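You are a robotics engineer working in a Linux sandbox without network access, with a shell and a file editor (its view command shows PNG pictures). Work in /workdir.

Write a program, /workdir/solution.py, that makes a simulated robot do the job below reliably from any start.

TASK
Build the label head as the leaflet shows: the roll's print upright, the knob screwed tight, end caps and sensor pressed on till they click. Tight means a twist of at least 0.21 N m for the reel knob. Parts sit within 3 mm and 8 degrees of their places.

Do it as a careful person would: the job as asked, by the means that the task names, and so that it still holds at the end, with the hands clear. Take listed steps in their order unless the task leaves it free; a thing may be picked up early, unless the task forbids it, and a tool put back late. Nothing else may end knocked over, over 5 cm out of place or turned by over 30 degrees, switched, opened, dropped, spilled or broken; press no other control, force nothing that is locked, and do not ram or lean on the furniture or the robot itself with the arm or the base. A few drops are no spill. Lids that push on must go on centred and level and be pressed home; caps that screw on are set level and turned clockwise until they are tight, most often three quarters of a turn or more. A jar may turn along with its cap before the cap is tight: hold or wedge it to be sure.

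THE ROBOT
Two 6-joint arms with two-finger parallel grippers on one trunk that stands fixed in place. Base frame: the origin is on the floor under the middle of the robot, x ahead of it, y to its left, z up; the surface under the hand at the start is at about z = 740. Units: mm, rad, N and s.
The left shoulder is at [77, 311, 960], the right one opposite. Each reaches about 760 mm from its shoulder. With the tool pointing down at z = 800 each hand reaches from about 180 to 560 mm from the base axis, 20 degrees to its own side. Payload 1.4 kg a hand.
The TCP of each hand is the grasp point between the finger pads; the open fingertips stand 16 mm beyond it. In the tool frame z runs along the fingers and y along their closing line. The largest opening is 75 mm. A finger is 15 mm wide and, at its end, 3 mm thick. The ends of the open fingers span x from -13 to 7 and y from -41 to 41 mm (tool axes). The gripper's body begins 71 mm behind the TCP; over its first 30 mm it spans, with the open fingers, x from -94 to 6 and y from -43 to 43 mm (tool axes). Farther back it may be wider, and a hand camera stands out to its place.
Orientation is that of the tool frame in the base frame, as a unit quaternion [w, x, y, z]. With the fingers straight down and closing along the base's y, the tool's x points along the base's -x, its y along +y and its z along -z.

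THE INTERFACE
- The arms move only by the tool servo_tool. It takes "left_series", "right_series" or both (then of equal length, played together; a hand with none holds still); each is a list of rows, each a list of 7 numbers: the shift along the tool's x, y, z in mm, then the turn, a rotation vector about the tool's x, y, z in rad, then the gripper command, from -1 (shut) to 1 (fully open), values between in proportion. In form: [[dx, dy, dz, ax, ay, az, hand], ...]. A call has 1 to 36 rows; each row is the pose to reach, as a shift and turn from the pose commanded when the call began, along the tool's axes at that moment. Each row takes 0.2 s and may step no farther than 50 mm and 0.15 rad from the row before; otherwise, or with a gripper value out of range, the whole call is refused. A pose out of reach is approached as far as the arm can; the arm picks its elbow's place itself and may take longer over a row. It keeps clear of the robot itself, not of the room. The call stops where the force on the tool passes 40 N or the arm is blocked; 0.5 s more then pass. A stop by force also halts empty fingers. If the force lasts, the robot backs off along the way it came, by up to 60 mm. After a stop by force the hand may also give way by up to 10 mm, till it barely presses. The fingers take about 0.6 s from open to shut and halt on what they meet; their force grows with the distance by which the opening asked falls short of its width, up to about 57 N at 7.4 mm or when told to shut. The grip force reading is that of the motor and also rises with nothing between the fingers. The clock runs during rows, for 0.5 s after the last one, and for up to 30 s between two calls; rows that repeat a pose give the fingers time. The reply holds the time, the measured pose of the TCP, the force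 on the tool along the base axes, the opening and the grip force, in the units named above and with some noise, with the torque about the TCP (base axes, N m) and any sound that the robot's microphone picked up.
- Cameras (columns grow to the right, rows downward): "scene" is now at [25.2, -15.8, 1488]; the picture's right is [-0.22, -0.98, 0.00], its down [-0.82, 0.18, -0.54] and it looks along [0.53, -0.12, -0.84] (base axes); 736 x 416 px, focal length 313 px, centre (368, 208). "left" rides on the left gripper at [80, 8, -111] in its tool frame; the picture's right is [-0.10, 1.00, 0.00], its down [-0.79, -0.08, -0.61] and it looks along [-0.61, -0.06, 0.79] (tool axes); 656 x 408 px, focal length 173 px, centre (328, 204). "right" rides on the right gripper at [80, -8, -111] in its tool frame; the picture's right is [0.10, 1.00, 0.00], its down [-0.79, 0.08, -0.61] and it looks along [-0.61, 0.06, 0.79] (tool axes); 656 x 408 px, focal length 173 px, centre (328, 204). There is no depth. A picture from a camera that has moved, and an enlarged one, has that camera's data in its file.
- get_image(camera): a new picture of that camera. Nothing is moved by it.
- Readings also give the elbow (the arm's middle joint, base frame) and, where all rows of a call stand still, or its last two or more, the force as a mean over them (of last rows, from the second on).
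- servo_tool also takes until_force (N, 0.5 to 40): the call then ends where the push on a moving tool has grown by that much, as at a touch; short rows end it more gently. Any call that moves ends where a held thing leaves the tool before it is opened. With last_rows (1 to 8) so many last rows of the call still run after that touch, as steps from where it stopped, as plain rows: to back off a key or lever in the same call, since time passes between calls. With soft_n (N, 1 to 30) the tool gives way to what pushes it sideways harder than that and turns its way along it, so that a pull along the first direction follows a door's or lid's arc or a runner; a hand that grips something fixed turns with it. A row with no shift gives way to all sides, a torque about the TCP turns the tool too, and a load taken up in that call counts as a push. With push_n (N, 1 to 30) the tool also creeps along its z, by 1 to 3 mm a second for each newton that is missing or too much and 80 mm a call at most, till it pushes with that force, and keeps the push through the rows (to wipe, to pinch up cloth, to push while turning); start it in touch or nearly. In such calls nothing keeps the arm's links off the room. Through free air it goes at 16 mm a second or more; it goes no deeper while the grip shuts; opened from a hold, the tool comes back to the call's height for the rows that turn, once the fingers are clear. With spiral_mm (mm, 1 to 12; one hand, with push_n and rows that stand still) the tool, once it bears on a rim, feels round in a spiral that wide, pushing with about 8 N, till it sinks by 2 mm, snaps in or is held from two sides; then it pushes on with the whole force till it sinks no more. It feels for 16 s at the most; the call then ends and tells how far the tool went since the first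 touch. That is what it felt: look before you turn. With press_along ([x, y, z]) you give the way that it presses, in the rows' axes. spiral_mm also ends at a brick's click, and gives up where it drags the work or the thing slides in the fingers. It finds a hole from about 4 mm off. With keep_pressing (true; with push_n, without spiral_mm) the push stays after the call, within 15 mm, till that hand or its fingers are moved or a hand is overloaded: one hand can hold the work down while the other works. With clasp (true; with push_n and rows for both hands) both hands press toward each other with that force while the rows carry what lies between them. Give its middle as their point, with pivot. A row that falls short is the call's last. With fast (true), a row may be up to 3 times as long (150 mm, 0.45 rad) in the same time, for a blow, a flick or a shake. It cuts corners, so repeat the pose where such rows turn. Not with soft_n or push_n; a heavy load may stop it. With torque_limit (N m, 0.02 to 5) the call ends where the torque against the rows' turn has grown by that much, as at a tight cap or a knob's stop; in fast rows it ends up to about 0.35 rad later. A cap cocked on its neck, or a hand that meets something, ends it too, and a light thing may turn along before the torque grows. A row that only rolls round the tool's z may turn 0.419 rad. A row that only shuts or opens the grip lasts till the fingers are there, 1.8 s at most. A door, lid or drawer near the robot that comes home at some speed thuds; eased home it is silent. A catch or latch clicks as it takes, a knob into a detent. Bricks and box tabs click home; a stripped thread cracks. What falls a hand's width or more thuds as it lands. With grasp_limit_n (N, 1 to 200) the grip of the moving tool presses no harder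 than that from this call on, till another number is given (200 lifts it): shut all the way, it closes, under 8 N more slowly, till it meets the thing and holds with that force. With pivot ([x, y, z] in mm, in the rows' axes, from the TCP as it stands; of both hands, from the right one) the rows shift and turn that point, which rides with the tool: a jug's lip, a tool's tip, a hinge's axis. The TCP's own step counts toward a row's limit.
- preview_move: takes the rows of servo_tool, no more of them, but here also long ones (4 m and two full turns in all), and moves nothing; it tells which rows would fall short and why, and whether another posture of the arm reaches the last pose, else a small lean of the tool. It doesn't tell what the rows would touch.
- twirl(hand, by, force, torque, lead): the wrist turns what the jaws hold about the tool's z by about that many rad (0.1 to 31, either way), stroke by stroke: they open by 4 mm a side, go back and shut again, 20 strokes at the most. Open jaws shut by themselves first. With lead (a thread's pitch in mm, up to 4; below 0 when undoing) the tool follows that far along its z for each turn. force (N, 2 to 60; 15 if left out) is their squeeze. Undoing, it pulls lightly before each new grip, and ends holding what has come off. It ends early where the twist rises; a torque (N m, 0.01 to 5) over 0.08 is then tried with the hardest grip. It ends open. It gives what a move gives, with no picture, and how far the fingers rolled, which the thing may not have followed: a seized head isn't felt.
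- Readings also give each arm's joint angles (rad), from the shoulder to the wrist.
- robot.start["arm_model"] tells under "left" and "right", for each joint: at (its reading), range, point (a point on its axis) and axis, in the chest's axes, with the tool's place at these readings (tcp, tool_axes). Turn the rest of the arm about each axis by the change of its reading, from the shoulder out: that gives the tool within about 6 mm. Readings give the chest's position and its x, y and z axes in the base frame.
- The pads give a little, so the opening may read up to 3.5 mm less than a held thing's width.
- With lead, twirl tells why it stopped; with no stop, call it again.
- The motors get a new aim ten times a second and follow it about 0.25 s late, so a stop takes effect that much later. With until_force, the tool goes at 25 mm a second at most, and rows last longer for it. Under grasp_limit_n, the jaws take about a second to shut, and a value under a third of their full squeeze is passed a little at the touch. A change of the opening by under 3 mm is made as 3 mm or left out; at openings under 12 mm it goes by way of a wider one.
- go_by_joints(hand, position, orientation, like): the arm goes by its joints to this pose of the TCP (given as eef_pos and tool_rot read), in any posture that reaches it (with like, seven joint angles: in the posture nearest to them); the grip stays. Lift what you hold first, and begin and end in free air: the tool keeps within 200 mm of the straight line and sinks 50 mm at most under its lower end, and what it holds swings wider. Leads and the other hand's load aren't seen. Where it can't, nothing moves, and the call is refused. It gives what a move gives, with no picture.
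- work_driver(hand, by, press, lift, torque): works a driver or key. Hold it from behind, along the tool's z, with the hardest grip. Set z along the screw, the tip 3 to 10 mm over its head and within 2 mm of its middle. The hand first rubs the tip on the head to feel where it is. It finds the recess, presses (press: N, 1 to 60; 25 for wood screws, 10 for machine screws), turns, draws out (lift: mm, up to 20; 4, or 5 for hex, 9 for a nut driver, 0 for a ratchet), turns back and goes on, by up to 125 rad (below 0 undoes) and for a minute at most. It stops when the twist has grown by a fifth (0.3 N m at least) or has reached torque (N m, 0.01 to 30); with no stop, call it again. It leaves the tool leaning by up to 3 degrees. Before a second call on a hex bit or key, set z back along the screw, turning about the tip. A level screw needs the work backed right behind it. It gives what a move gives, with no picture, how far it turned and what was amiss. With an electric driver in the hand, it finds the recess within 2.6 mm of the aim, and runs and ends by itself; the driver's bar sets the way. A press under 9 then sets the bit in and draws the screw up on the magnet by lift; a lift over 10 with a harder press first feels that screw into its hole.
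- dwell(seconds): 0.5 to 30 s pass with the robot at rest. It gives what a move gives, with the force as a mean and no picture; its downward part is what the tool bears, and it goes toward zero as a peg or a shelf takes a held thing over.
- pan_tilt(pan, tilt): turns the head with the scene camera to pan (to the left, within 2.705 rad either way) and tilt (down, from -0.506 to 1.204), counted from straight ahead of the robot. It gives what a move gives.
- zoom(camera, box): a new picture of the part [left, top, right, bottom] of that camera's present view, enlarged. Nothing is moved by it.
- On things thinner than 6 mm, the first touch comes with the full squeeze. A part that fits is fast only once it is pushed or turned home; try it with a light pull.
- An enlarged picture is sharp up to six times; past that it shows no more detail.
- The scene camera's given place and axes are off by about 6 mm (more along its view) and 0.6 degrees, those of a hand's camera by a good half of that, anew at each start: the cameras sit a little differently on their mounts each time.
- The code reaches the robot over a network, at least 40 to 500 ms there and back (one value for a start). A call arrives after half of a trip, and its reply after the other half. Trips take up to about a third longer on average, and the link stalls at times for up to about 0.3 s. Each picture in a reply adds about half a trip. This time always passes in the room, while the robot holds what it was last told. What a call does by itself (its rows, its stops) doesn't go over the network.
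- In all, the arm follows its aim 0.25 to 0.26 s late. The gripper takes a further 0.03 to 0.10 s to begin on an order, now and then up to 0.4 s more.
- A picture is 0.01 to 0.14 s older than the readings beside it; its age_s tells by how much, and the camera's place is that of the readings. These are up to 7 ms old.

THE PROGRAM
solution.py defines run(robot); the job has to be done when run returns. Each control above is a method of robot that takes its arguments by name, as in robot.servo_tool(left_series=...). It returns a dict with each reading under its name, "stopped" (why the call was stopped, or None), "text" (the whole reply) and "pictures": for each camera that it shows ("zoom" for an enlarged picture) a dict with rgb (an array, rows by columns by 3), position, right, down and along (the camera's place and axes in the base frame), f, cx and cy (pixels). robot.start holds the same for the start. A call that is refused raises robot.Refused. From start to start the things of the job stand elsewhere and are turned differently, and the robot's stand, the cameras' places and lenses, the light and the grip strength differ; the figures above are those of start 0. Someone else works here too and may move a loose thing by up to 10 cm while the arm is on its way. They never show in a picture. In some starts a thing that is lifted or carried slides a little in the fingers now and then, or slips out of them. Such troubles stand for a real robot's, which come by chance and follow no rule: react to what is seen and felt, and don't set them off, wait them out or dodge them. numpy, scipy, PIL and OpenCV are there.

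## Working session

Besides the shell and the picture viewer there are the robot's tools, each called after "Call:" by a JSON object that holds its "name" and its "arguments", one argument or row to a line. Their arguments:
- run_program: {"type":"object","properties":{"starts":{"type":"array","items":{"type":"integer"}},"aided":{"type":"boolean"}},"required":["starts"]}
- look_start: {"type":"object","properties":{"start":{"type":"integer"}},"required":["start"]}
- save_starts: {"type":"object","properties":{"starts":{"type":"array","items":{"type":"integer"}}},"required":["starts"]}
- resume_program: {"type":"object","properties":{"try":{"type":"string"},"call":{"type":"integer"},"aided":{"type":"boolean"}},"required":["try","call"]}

Start 0 reads:
t: 0.0
left_eef_pos: [266.3, 460.9, 961.7]
left_tool_rot: [0.001, -0.002, 1.0, 0.008]
left_contact_force: [0.5, 0.3, -0.1]
left_torque: [0.02, -0.03, 0.01]
left_finger_gap: 74.9
left_finger_force: 0.1
left_joint angles: [-0.565, 0.093, 0.0, 1.801, 1.239, 1.583, -0.562]
left_elbow: [97.0, 324.0, 1223.0]
right_eef_pos: [316.3, -106.9, 963.0]
right_tool_rot: [0.0, -0.002, 1.0, -0.003]
right_contact_force: [0.0, 0.0, -0.1]
right_torque: [-0.03, -0.02, 0.0]
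right_finger_gap: 74.9
right_finger_force: 0.1
right_joint angles: [0.574, 0.33, 0.0, 1.508, 1.307, 1.574, 0.571]
right_elbow: [149.0, -242.9, 1210.1]
chest position: [-0.1, -0.1, 960.0]
chest axes: [[1.0, -0.0002, 0.0], [0.0002, 1.0, 0.0], [0.0, 0.0, 1.0]]
head pan, tilt: [-0.218, 0.998]
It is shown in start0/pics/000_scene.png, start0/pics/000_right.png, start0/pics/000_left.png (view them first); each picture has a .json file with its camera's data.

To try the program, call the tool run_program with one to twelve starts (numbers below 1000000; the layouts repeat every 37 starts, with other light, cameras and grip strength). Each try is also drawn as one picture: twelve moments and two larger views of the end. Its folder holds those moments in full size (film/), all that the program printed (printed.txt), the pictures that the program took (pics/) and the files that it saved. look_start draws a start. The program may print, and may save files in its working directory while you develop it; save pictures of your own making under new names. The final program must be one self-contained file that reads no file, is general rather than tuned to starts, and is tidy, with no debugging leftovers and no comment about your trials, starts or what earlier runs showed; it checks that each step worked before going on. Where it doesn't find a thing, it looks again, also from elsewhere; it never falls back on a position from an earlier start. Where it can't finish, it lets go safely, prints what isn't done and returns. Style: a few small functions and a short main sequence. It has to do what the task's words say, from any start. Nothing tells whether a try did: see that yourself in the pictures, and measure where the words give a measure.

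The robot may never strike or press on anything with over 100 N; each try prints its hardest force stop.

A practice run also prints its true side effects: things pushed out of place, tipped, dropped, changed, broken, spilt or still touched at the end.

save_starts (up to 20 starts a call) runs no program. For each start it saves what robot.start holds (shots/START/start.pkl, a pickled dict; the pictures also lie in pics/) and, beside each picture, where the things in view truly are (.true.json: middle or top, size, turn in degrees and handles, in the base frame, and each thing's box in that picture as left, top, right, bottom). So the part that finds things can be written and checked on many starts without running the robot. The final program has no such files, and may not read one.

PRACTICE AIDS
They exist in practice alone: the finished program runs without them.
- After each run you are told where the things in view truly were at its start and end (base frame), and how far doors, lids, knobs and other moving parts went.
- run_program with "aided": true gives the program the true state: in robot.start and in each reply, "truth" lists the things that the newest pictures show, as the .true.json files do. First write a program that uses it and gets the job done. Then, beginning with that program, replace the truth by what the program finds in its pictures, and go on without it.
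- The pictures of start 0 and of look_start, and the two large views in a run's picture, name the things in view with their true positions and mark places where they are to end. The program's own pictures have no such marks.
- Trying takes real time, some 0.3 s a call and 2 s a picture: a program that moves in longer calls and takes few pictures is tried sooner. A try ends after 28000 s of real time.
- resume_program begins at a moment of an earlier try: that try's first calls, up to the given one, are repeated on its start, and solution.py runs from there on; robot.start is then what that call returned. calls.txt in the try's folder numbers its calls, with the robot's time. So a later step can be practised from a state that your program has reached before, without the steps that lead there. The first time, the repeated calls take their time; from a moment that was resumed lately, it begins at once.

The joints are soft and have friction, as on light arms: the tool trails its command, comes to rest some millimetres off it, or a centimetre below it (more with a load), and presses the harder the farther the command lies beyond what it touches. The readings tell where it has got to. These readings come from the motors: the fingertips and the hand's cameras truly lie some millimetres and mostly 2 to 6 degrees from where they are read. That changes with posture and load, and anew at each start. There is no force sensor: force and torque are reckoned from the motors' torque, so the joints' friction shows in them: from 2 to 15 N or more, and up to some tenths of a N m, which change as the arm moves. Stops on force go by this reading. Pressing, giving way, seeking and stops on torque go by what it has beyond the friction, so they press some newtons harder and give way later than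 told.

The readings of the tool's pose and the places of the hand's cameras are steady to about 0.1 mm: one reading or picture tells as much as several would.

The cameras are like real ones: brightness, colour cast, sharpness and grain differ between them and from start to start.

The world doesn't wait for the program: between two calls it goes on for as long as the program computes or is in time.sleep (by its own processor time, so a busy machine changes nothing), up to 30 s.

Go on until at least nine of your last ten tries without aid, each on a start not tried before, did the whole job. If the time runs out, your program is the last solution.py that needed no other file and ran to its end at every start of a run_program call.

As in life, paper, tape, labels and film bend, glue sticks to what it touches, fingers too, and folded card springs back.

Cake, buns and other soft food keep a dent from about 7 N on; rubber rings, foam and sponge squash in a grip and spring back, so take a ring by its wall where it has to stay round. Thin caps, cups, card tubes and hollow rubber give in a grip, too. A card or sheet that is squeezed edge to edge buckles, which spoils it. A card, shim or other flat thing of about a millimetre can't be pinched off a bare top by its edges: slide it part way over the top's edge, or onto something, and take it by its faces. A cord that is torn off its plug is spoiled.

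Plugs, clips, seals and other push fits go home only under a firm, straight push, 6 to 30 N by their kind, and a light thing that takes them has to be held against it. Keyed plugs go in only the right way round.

```bash
cd /workdir; ls -laR . | head -50; cat start0/pics/*.json; nproc; free -g; python3 -c "import cv2, scipy, numpy; print(cv2.__version__, scipy.__version__, numpy.__version__)"
```

```text
.:
total 16
drwxr-xr-x  4 agent agent 4096 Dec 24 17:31 .
drwxr-xr-x 22 root  root  4096 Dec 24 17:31 ..
drwxr-xr-x  2 agent agent 4096 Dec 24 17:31 pics
drwxr-xr-x  3 agent agent 4096 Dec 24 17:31 start0

./pics:
total 8
drwxr-xr-x 2 agent agent 4096 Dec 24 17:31 .
drwxr-xr-x 4 agent agent 4096 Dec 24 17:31 ..

./start0:
total 12
drwxr-xr-x 3 agent agent 4096 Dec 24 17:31 .
drwxr-xr-x 4 agent agent 4096 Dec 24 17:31 ..
drwxr-xr-x 2 agent agent 4096 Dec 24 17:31 pics

./start0/pics:
total 1136
drwxr-xr-x 2 agent agent   4096 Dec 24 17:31 .
drwxr-xr-x 3 agent agent   4096 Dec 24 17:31 ..
-rw-r--r-- 1 agent agent    195 Jan  1  1970 000_left.json
-rw-r--r-- 1 agent agent 332515 Jan  1  1970 000_left.png
-rw-r--r-- 1 agent agent    197 Jan  1  1970 000_right.json
-rw-r--r-- 1 agent agent 334314 Jan  1  1970 000_right.png
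-rw-r--r-- 1 agent agent    195 Jan  1  1970 000_scene.json
-rw-r--r-- 1 agent agent 467461 Jan  1  1970 000_scene.png
{"position": [186.1, 465.4, 1072.5], "right": [0.0926, 0.9956, 0.0158], "down": [0.7865, -0.0828, 0.612], "along": [0.6106, -0.0442, -0.7907], "f": 173.1, "cx": 328.0, "cy": 204.0, "age_s": 0.13}{"position": [235.8, -114.5, 1074.0], "right": [-0.1028, 0.9947, -0.0045], "down": [0.7861, 0.084, 0.6124], "along": [0.6094, 0.0594, -0.7905], "f": 173.1, "cx": 328.0, "cy": 204.0, "age_s": 0.099}{"position": [25.2, -15.8, 1488.0], "right": [-0.2171, -0.9762, 0.0], "down": [-0.8204, 0.1824, -0.5419], "along": [0.529, -0.1176, -0.8405], "f": 313.0, "cx": 368.0, "cy": 208.0, "age_s": 0.122}2
               total        used        free      shared  buff/cache   available
Mem:               3           0           3           0           0           3
Swap:              0           0           0
4.12.0 1.16.1 2.3.5
```

View /workdir/start0/pics/000_scene.png

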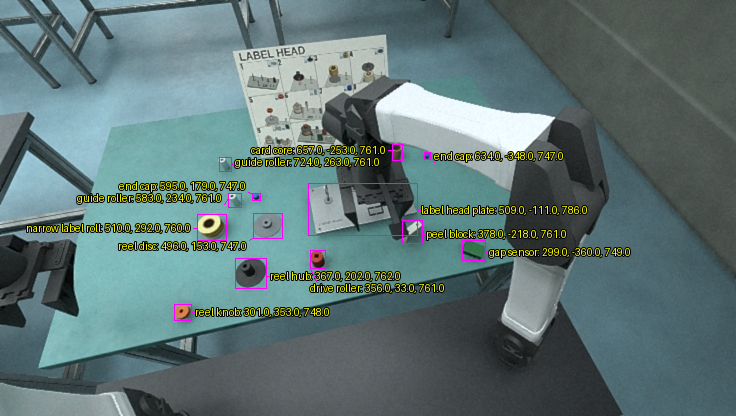

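View /workdir/start0/pics/000_right.png

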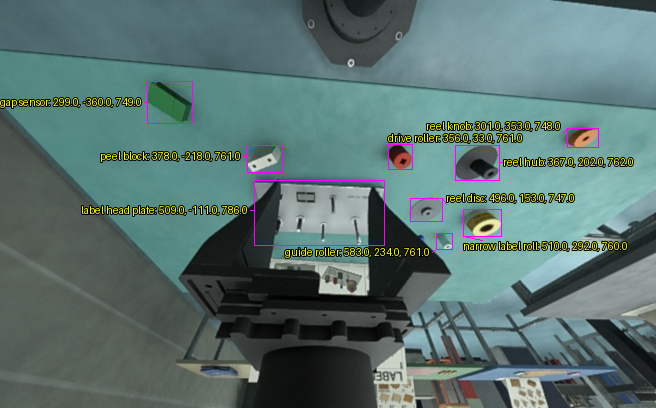

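View /workdir/start0/pics/000_left.png

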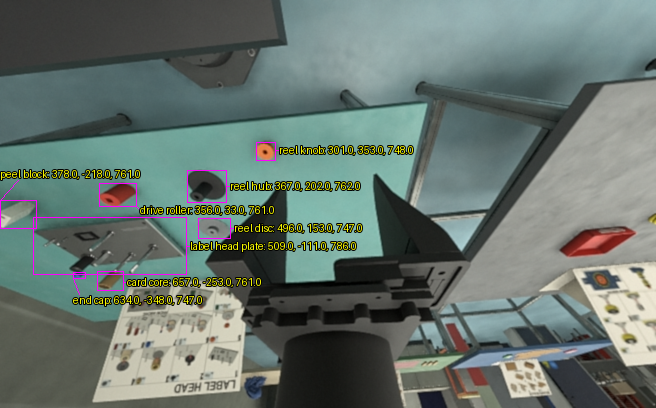

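Call:
{"name": "save_starts", "arguments": {
  "starts": [0,1,2,3,4,5,6,7,8,9,10,11,12,13,14,15,16,17,18,19]
}}

```text
shots/0: start.pkl, pics/000_scene.true.json, pics/000_right.true.json, pics/000_left.true.json
shots/1: start.pkl, pics/000_scene.true.json, pics/000_right.true.json, pics/000_left.true.json
shots/2: start.pkl, pics/000_scene.true.json, pics/000_right.true.json, pics/000_left.true.json
shots/3: start.pkl, pics/000_scene.true.json, pics/000_right.true.json, pics/000_left.true.json
shots/4: start.pkl, pics/000_scene.true.json, pics/000_right.true.json, pics/000_left.true.json
shots/5: start.pkl, pics/000_scene.true.json, pics/000_right.true.json, pics/000_left.true.json
shots/6: start.pkl, pics/000_scene.true.json, pics/000_right.true.json, pics/000_left.true.json
shots/7: start.pkl, pics/000_scene.true.json, pics/000_right.true.json, pics/000_left.true.json
shots/8: start.pkl, pics/000_scene.true.json, pics/000_right.true.json, pics/000_left.true.json
shots/9: start.pkl, pics/000_scene.true.json, pics/000_right.true.json, pics/000_left.true.json
shots/10: start.pkl, pics/000_scene.true.json, pics/000_right.true.json, pics/000_left.true.json
shots/11: start.pkl, pics/000_scene.true.json, pics/000_right.true.json, pics/000_left.true.json
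shots/12: start.pkl, pics/000_scene.true.json, pics/000_right.true.json, pics/000_left.true.json
shots/13: start.pkl, pics/000_scene.true.json, pics/000_right.true.json, pics/000_left.true.json
shots/14: start.pkl, pics/000_scene.true.json, pics/000_right.true.json, pics/000_left.true.json
shots/15: start.pkl, pics/000_scene.true.json, pics/000_right.true.json, pics/000_left.true.json
shots/16: start.pkl, pics/000_scene.true.json, pics/000_right.true.json, pics/000_left.true.json
shots/17: start.pkl, pics/000_scene.true.json, pics/000_right.true.json, pics/000_left.true.json
shots/18: start.pkl, pics/000_scene.true.json, pics/000_right.true.json, pics/000_left.true.json
shots/19: start.pkl, pics/000_scene.true.json, pics/000_right.true.json, pics/000_left.true.json
```

Call:
{"name": "look_start", "arguments": {
  "start": 1
}}

```text
t: 0.0
left_eef_pos: [280.9, 432.3, 961.6]
left_tool_rot: [-0.001, -0.001, 1.0, 0.006]
left_contact_force: [0.7, 0.0, -0.7]
left_torque: [0.0, 0.0, -0.01]
left_finger_gap: 74.9
left_finger_force: 0.0
left_joint angles: [-0.459, 0.089, 0.0, 1.805, 1.243, 1.581, -0.456]
left_elbow: [98.9, 319.3, 1223.1]
right_eef_pos: [239.6, -490.7, 996.5]
right_tool_rot: [0.001, 0.001, 1.0, -0.004]
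right_contact_force: [-0.4, 0.5, -0.6]
right_torque: [-0.02, 0.01, -0.01]
right_finger_gap: 74.9
right_finger_force: 0.1
right_joint angles: [-0.705, 0.079, 0.0, 1.677, 1.379, 1.574, -0.703]
right_elbow: [90.8, -325.9, 1223.0]
chest position: [0.1, -0.0, 960.0]
chest axes: [[1.0, -0.0002, 0.0], [0.0002, 1.0, 0.0], [0.0, 0.0, 1.0]]
head pan, tilt: [0.117, 1.03]
pictures: runs/002_start1/pics/000_scene.png, runs/002_start1/pics/000_right.png, runs/002_start1/pics/000_left.png
```

```bash
cd /workdir; cat shots/0/pics/000_scene.true.json; echo; python3 -c "
import pickle
d=pickle.load(open('shots/0/start.pkl','rb'))
for k,v in d.items():
    if k=='pictures':
        for c,p in v.items(): print(c,{a:(b if a!='rgb' else b.shape) for a,b in p.items()})
    else: print(k, repr(v))
"
```

```text
{"time_s": 0.0, "things": [{"name": "label head plate", "centre": [509.0, -111.0, 786.0], "size": [280.0, 150.0, 92.0], "yaw": -89.0, "tilt": 0, "foot_top_z": [740.0, 832.0], "box": [308, 183, 417, 235]}, {"name": "reel hub", "centre": [367.0, 202.0, 762.0], "size": [76.0, 74.0, 44.0], "yaw": -20.0, "tilt": 0, "foot_top_z": [740.0, 784.0], "box": [235, 258, 266, 288]}, {"name": "narrow label roll", "centre": [510.0, 292.0, 760.0], "size": [58.0, 57.0, 40.0], "yaw": 60.0, "tilt": 0, "foot_top_z": [740.0, 780.0], "box": [197, 214, 226, 240]}, {"name": "reel disc", "centre": [496.0, 153.0, 747.0], "size": [76.0, 74.0, 15.0], "yaw": -140.0, "tilt": 0, "foot_top_z": [740.0, 755.0], "box": [253, 213, 282, 238]}, {"name": "guide roller", "centre": [583.0, 234.0, 761.0], "size": [20.0, 20.0, 42.0], "yaw": 54.0, "tilt": 0, "foot_top_z": [740.0, 782.0], "box": [228, 193, 241, 207]}, {"name": "guide roller", "centre": [724.0, 263.0, 761.0], "size": [20.0, 20.0, 42.0], "yaw": 53.0, "tilt": 0, "foot_top_z":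 [740.0, 782.0], "box": [219, 157, 231, 171]}, {"name": "drive roller", "centre": [356.0, 33.0, 761.0], "size": [32.0, 32.0, 42.0], "yaw": -13.0, "tilt": 0, "foot_top_z": [740.0, 782.0], "box": [310, 250, 325, 268]}, {"name": "card core", "centre": [657.0, -253.0, 761.0], "size": [33.0, 33.0, 42.0], "yaw": -80.0, "tilt": 0, "foot_top_z": [740.0, 782.0], "box": [392, 144, 402, 160]}, {"name": "peel block", "centre": [378.0, -218.0, 761.0], "size": [52.0, 18.0, 42.0], "yaw": 116.0, "tilt": 0, "foot_top_z": [740.0, 782.0], "box": [402, 220, 422, 243]}, {"name": "reel knob", "centre": [301.0, 353.0, 748.0], "size": [32.0, 32.0, 17.0], "yaw": 13.0, "tilt": 0, "foot_top_z": [740.0, 757.0], "box": [174, 304, 191, 320]}, {"name": "end cap", "centre": [595.0, 179.0, 747.0], "size": [18.0, 18.0, 14.0], "yaw": -128.0, "tilt": 0, "foot_top_z": [740.0, 754.0], "box": [252, 193, 260, 200]}, {"name": "end cap", "centre": [634.0, -348.0, 747.0], "size": [18.0, 18.0, 14.0], "yaw": 135.0, "tilt": 0, "foot_top_z": [740.0, 754.0], "box": [424, 152, 430, 159]}, {"name": "gap sensor", "centre": [299.0, -360.0, 749.0], "size": [34.0, 18.0, 48.0], "yaw": -36.0, "tilt": 90, "foot_top_z": [740.0, 758.0], "box": [462, 240, 485, 260]}]}
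stopped None
text 't: 0.0\nleft_eef_pos: [266.3, 460.9, 961.7]\nleft_tool_rot: [0.001, -0.002, 1.0, 0.008]\nleft_contact_force: [0.5, 0.3, -0.1]\nleft_torque: [0.02, -0.03, 0.01]\nleft_finger_gap: 74.9\nleft_finger_force: 0.1\nleft_joint angles: [-0.565, 0.093, 0.0, 1.801, 1.239, 1.583, -0.562]\nleft_elbow: [97.0, 324.0, 1223.0]\nright_eef_pos: [316.3, -106.9, 963.0]\nright_tool_rot: [0.0, -0.002, 1.0, -0.003]\nright_contact_force: [0.0, 0.0, -0.1]\nright_torque: [-0.03, -0.02, 0.0]\nright_finger_gap: 74.9\nright_finger_force: 0.1\nright_joint angles: [0.574, 0.33, 0.0, 1.508, 1.307, 1.574, 0.571]\nright_elbow: [149.0, -242.9, 1210.1]\nchest position: [-0.1, -0.1, 960.0]\nchest axes: [[1.0, -0.0002, 0.0], [0.0002, 1.0, 0.0], [0.0, 0.0, 1.0]]\nhead pan, tilt: [-0.218, 0.998]'
t 0.0
left_eef_pos [266.3, 460.9, 961.7]
left_tool_rot [0.001, -0.002, 1.0, 0.008]
left_contact_force [0.5, 0.3, -0.1]
left_torque [0.02, -0.03, 0.01]
left_finger_gap 74.9
left_finger_force 0.1
left_joint angles [-0.565, 0.093, 0.0, 1.801, 1.239, 1.583, -0.562]
left_elbow [97.0, 324.0, 1223.0]
right_eef_pos [316.3, -106.9, 963.0]
right_tool_rot [0.0, -0.002, 1.0, -0.003]
right_contact_force [0.0, 0.0, -0.1]
right_torque [-0.03, -0.02, 0.0]
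right_finger_gap 74.9
right_finger_force 0.1
right_joint angles [0.574, 0.33, 0.0, 1.508, 1.307, 1.574, 0.571]
right_elbow [149.0, -242.9, 1210.1]
chest position [-0.1, -0.1, 960.0]
chest axes [[1.0, -0.0002, 0.0], [0.0002, 1.0, 0.0], [0.0, 0.0, 1.0]]
head pan, tilt [-0.218, 0.998]
scene {'position': array([  25.2,  -15.8, 1488. ]), 'right': array([-0.2171, -0.9762,  0.    ]), 'down': array([-0.8204,  0.1824, -0.5419]), 'along': array([ 0.529 , -0.1176, -0.8405]), 'f': 313.0, 'cx': 368.0, 'cy': 208.0, 'age_s': 0.122, 'rgb': (416, 736, 3)}
right {'position': array([ 235.8, -114.5, 1074. ]), 'right': array([-0.1028,  0.9947, -0.0045]), 'down': array([0.7861, 0.084 , 0.6124]), 'along': array([ 0.6094,  0.0594, -0.7905]), 'f': 173.1, 'cx': 328.0, 'cy': 204.0, 'age_s': 0.099, 'rgb': (408, 656, 3)}
left {'position': array([ 186.1,  465.4, 1072.5]), 'right': array([0.0926, 0.9956, 0.0158]), 'down': array([ 0.7865, -0.0828,  0.612 ]), 'along': array([ 0.6106, -0.0442, -0.7907]), 'f': 173.1, 'cx': 328.0, 'cy': 204.0, 'age_s': 0.13, 'rgb': (408, 656, 3)}
arm_model {'left': {'at': [-0.56479, 0.0918, 0.0, 1.80153, 1.23901, 1.58354, -0.562], 'range': [[-2.58309, 3.01942], [-1.53589, 2.05949], [0.0, 0.0], [0.03491, 3.05433], [-1.53589, 1.53589], [0.03491, 3.10669], [-2.05949, 2.05949]], 'point': [[60.0, 300.0, -40.9], [76.9, 310.7, 0.0], [76.9, 310.7, 0.0], [97.4, 323.6, 262.9], [309.7, 458.2, 242.1], [343.6, 479.7, 168.5], [310.3, 459.1, 132.9]], 'axis': [[0.0, 0.0, -1.0], [-0.5352, 0.8447, 0.0], [0.0, 0.0, 0.0], [-0.5352, 0.8447, 0.0], [-0.5352, 0.8447, 0.0], [0.8447, 0.5352, 0.0093], [-0.001, -0.0158, 0.9999]], 'slides': [False, False, False, False, False, False, False], 'tcp': [266.4, 461.1, 1.8], 'tool_axes': [[-1.0, -0.0029, -0.001], [-0.0029, 0.9999, 0.0158], [0.001, 0.0158, -0.9999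]]}, 'right': {'at': [0.57369, 0.32987, 0.0, 1.50727, 1.3069, 1.57464, 0.5702], 'range': [[-2.58309, 3.01942], [-1.53589, 2.05949], [0.0, 0.0], [0.03491, 3.05433], [-1.53589, 1.53589], [0.03491, 3.10669], [-2.05949, 2.05949]], 'point': [[60.0, -300.0, -40.9], [76.8, -289.1, 0.0], [76.8, -289.1, 0.0], [148.6, -242.7, 249.8], [360.4, -105.9, 243.2], [393.4, -84.5, 169.1], [360.3, -106.1, 133.9]], 'axis': [[0.0, 0.0, 1.0], [-0.5427, 0.8399, 0.0], [0.0, 0.0, 0.0], [-0.5427, 0.8399, 0.0], [-0.5427, 0.8399, 0.0], [-0.8399, -0.5427, 0.0023], [0.0002, -0.0046, -1.0]], 'slides': [False, False, False, False, False, False, False], 'tcp': [316.3, -106.9, 2.9], 'tool_axes': [[-1.0, -0.0035, -0.0002], [-0.0035, 1.0, -0.0046], [0.0002, -0.0046, -1.0]]}}
```

View /workdir/runs/002_start1/pics/000_scene.png

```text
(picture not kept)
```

```bash
cd /workdir; cat > solution.py <<'EOF'
import numpy as np, cv2
def run(robot):
    def z(name, box):
        r = robot.zoom(camera="scene", box=box)
        p = r["pictures"]["zoom"]
        print(name, p["rgb"].shape, {k:v for k,v in p.items() if k!='rgb'}, r["t"] if "t" in r else None)
        cv2.imwrite(name+".png", p["rgb"][..., ::-1])
    z("leaf", [340,0,540,130])
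    z("leaf_a", [355,10,445,65])
    z("leaf_b", [435,10,525,65])
    z("leaf_c", [355,50,445,100])
    z("leaf_d", [435,50,525,100])
    z("leaf_e", [355,80,445,130])
    z("leaf_f", [435,80,525,130])
    z("plate", [315,135,440,205])
    z("p1", [230,115,320,170])
    z("p2", [250,180,360,245])
    z("p3", [330,200,420,260])
    z("p4", [470,145,580,205])
    z("p5", [470,190,580,245])
    print(robot.start.keys())
    print([a for a in dir(robot)])
EOF
```

```text
(no output)
```

Call:
{"name": "run_program", "arguments": {
  "starts": [1],
  "aided": true
}}

```text
start 1: the program ran to its end; ended at 11 s after 13 calls; force stops 0; side effects: none; picture: runs/003_start1/film.png
truly, at the start (base frame, mm): label head plate middle [571.0, 58.0, 786.0], turned -78.0 degrees; reel hub middle [646.0, 406.0, 762.0], turned 5.0 degrees; narrow label roll middle [441.0, 288.0, 760.0], turned -156.0 degrees; reel disc middle [383.0, 1.0, 747.0], turned 155.0 degrees; guide roller middle [712.0, 90.0, 761.0], turned -103.0 degrees; guide roller middle [378.0, 90.0, 761.0], turned 125.0 degrees; drive roller middle [438.0, -261.0, 761.0], turned -50.0 degrees; card core middle [638.0, -345.0, 761.0], turned 161.0 degrees; peel block middle [588.0, -264.0, 761.0], turned 86.0 degrees; reel knob middle [430.0, 133.0, 748.0], turned 139.0 degrees; end cap middle [627.0, -251.0, 747.0], turned -158.0 degrees; end cap middle [562.0, -429.0, 747.0], turned -60.0 degrees; gap sensor middle [480.0, -374.0, 749.0], turned 155.0 degrees
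truly, at the end (base frame, mm): label head plate middle [571.0, 58.0, 786.0], turned -78.0 degrees; reel hub middle [646.0, 406.0, 762.0], turned 5.0 degrees; narrow label roll middle [441.0, 288.0, 760.0], turned -156.0 degrees; reel disc middle [383.0, 1.0, 747.0], turned 155.0 degrees; guide roller middle [712.0, 90.0, 761.0], turned -103.0 degrees; guide roller middle [378.0, 90.0, 761.0], turned 125.0 degrees; drive roller middle [438.0, -261.0, 761.0], turned -50.0 degrees; card core middle [638.0, -345.0, 761.0], turned 161.0 degrees; peel block middle [588.0, -264.0, 761.0], turned 86.0 degrees; reel knob middle [430.0, 133.0, 748.0], turned 139.0 degrees; end cap middle [627.0, -251.0, 747.0], turned -158.0 degrees; end cap middle [562.0, -429.0, 747.0], turned -60.0 degrees; gap sensor middle [480.0, -374.0, 749.0], turned 155.0 degrees
601, -0.8567]), 'f': 2687.0, 'cx': -547.9, 'cy': 1050.3, 'age_s': 0.028} None
plate (416, 736, 3) {'position': array([  24.4,    8.3, 1485.7]), 'right': array([ 0.1165, -0.9932,  0.    ]), 'down': array([-0.8509, -0.0998, -0.5157]), 'along': array([ 0.5122,  0.0601, -0.8567]), 'f': 1934.6, 'cx': 312.1, 'cy': 431.7, 'age_s': 0.052} None
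p1 (416, 736, 3) {'position': array([  24.4,    8.3, 1485.7]), 'right': array([ 0.1165, -0.9932,  0.    ]), 'down': array([-0.8509, -0.0998, -0.5157]), 'along': array([ 0.5122,  0.0601, -0.8567]), 'f': 2485.2, 'cx': 1071.4, 'cy': 703.4, 'age_s': 0.057} None
p2 (416, 736, 3) {'position': array([  24.4,    8.3, 1485.7]), 'right': array([ 0.1165, -0.9932,  0.    ]), 'down': array([-0.8509, -0.0998, -0.5157]), 'along': array([ 0.5122,  0.0601, -0.8567]), 'f': 2102.9, 'cx': 771.2, 'cy': 179.2, 'age_s': 0.052} None
p3 (416, 736, 3) {'position': array([  24.4,    8.3, 1485.7]), 'right': array([ 0.1165, -0.9932,  0.    ]), 'down': array([-0.8509, -0.0998, -0.5157]), 'along': array([ 0.5122,  0.0601, -0.8567]), 'f': 2278.1, 'cx': 319.5, 'cy': 55.5, 'age_s': 0.043} None
p4 (416, 736, 3) {'position': array([  24.4,    8.3, 1485.7]), 'right': array([ 0.1165, -0.9932,  0.    ]), 'down': array([-0.8509, -0.0998, -0.5157]), 'along': array([ 0.5122,  0.0601, -0.8567]), 'f': 2198.4, 'cx': -682.5, 'cy': 428.8, 'age_s': 0.054} None
p5 (416, 736, 3) {'position': array([  24.4,    8.3, 1485.7]), 'right': array([ 0.1165, -0.9932,  0.    ]), 'down': array([-0.8509, -0.0998, -0.5157]), 'along': array([ 0.5122,  0.0601, -0.8567]), 'f': 2198.4, 'cx': -682.5, 'cy': 144.4, 'age_s': 0.042} None
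dict_keys(['stopped', 'text', 't', 'left_eef_pos', 'left_tool_rot', 'left_contact_force', 'left_torque', 'left_finger_gap', 'left_finger_force', 'left_joint angles', 'left_elbow', 'right_eef_pos', 'right_tool_rot', 'right_contact_force', 'right_torque', 'right_finger_gap', 'right_finger_force', 'right_joint angles', 'right_elbow', 'chest position', 'chest axes', 'head pan, tilt', 'truth', 'pictures', 'arm_model'])
['Refused', '__class__', '__delattr__', '__dict__', '__dir__', '__doc__', '__eq__', '__firstlineno__', '__format__', '__ge__', '__getattr__', '__getattribute__', '__getstate__', '__gt__', '__hash__', '__init__', '__init_subclass__', '__le__', '__lt__', '__module__', '__ne__', '__new__', '__reduce__', '__reduce_ex__', '__repr__', '__setattr__', '__sizeof__', '__static_attributes__', '__str__', '__subclasshook__', '__weakref__', '_answer', '_n', 'start']
```

```bash
cd /workdir; ls runs/003_start1 runs/003_start1/*/; cat runs/003_start1/calls.txt
```

```text
runs/003_start1:
calls.txt
film
film.png
leaf.png
leaf_a.png
leaf_b.png
leaf_c.png
leaf_d.png
leaf_e.png
leaf_f.png
p1.png
p2.png
p3.png
p4.png
p5.png
pics
plate.png
printed.txt
solution.py

runs/003_start1/film/:
00_0s.png
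01_0s.png
02_6s.png
03_6s.png
04_6s.png
05_6s.png
06_11s.png
07_11s.png
08_11s.png
09_11s.png
10_11s.png
11_11s.png

runs/003_start1/pics/:
000_left.json
000_left.png
000_right.json
000_right.png
000_scene.json
000_scene.png
001_zoom.json
001_zoom.png
002_zoom.json
002_zoom.png
003_zoom.json
003_zoom.png
004_zoom.json
004_zoom.png
005_zoom.json
005_zoom.png
006_zoom.json
006_zoom.png
007_zoom.json
007_zoom.png
009_zoom.json
009_zoom.png
010_zoom.json
010_zoom.png
011_zoom.json
011_zoom.png
012_zoom.json
012_zoom.png
013_zoom.json
013_zoom.png
014_zoom.json
014_zoom.png
1 0.4 s zoom
2 1.3 s zoom
3 2.1 s zoom
4 3.1 s zoom
5 3.8 s zoom
6 4.7 s zoom
7 5.6 s zoom
8 6.4 s zoom
9 7.3 s zoom
10 8.1 s zoom
11 9.0 s zoom
12 9.7 s zoom
13 10.6 s zoom
```

View /workdir/runs/003_start1/film.png

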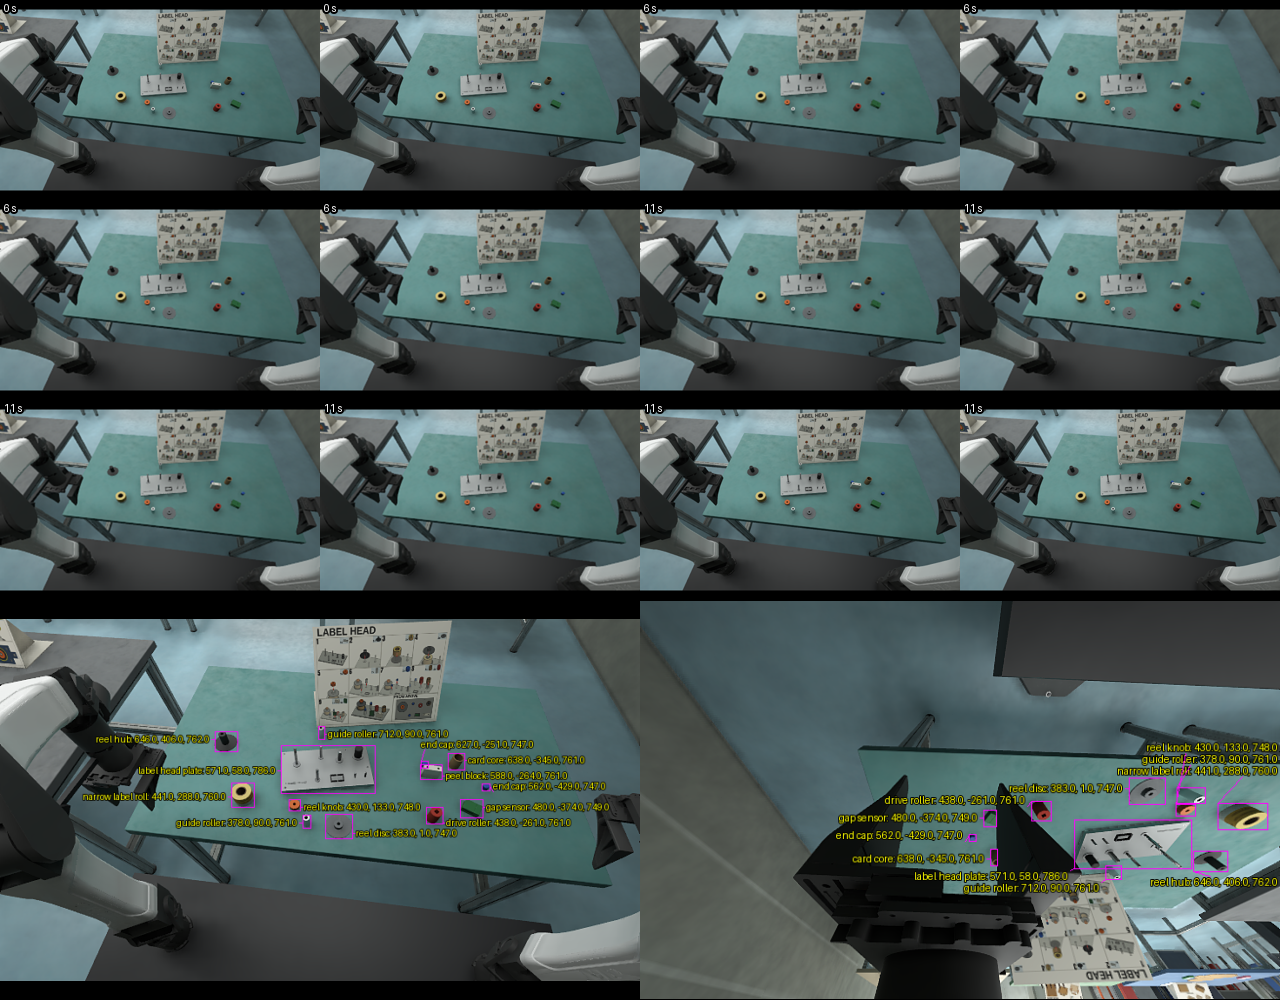

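View /workdir/runs/003_start1/leaf.png

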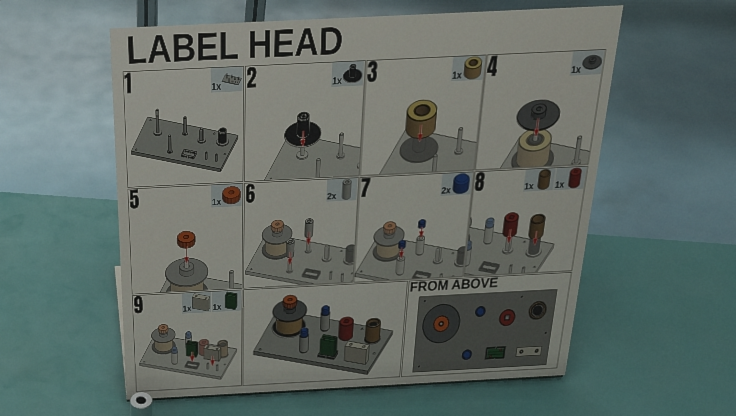

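```bash
cd /workdir/runs/003_start1; python3 -c "
import cv2,numpy as np
I=lambda n: cv2.imread(n+'.png')
for n in 'a b c d e f'.split(): print(I('leaf_'+n).shape)
cv2.imwrite('/workdir/pics/l1.png', np.vstack([np.hstack([I('leaf_a'),I('leaf_b')]),np.hstack([I('leaf_c'),I('leaf_d')]),np.hstack([I('leaf_e'),I('leaf_f')])]))
cv2.imwrite('/workdir/pics/l2.png', np.vstack([np.hstack([I('plate'),I('p1')]),np.hstack([I('p2'),I('p3')]),np.hstack([I('p4'),I('p5')])]))
"
```

```text
(416, 736, 3)
(416, 736, 3)
(416, 736, 3)
(416, 736, 3)
(416, 736, 3)
(416, 736, 3)
```

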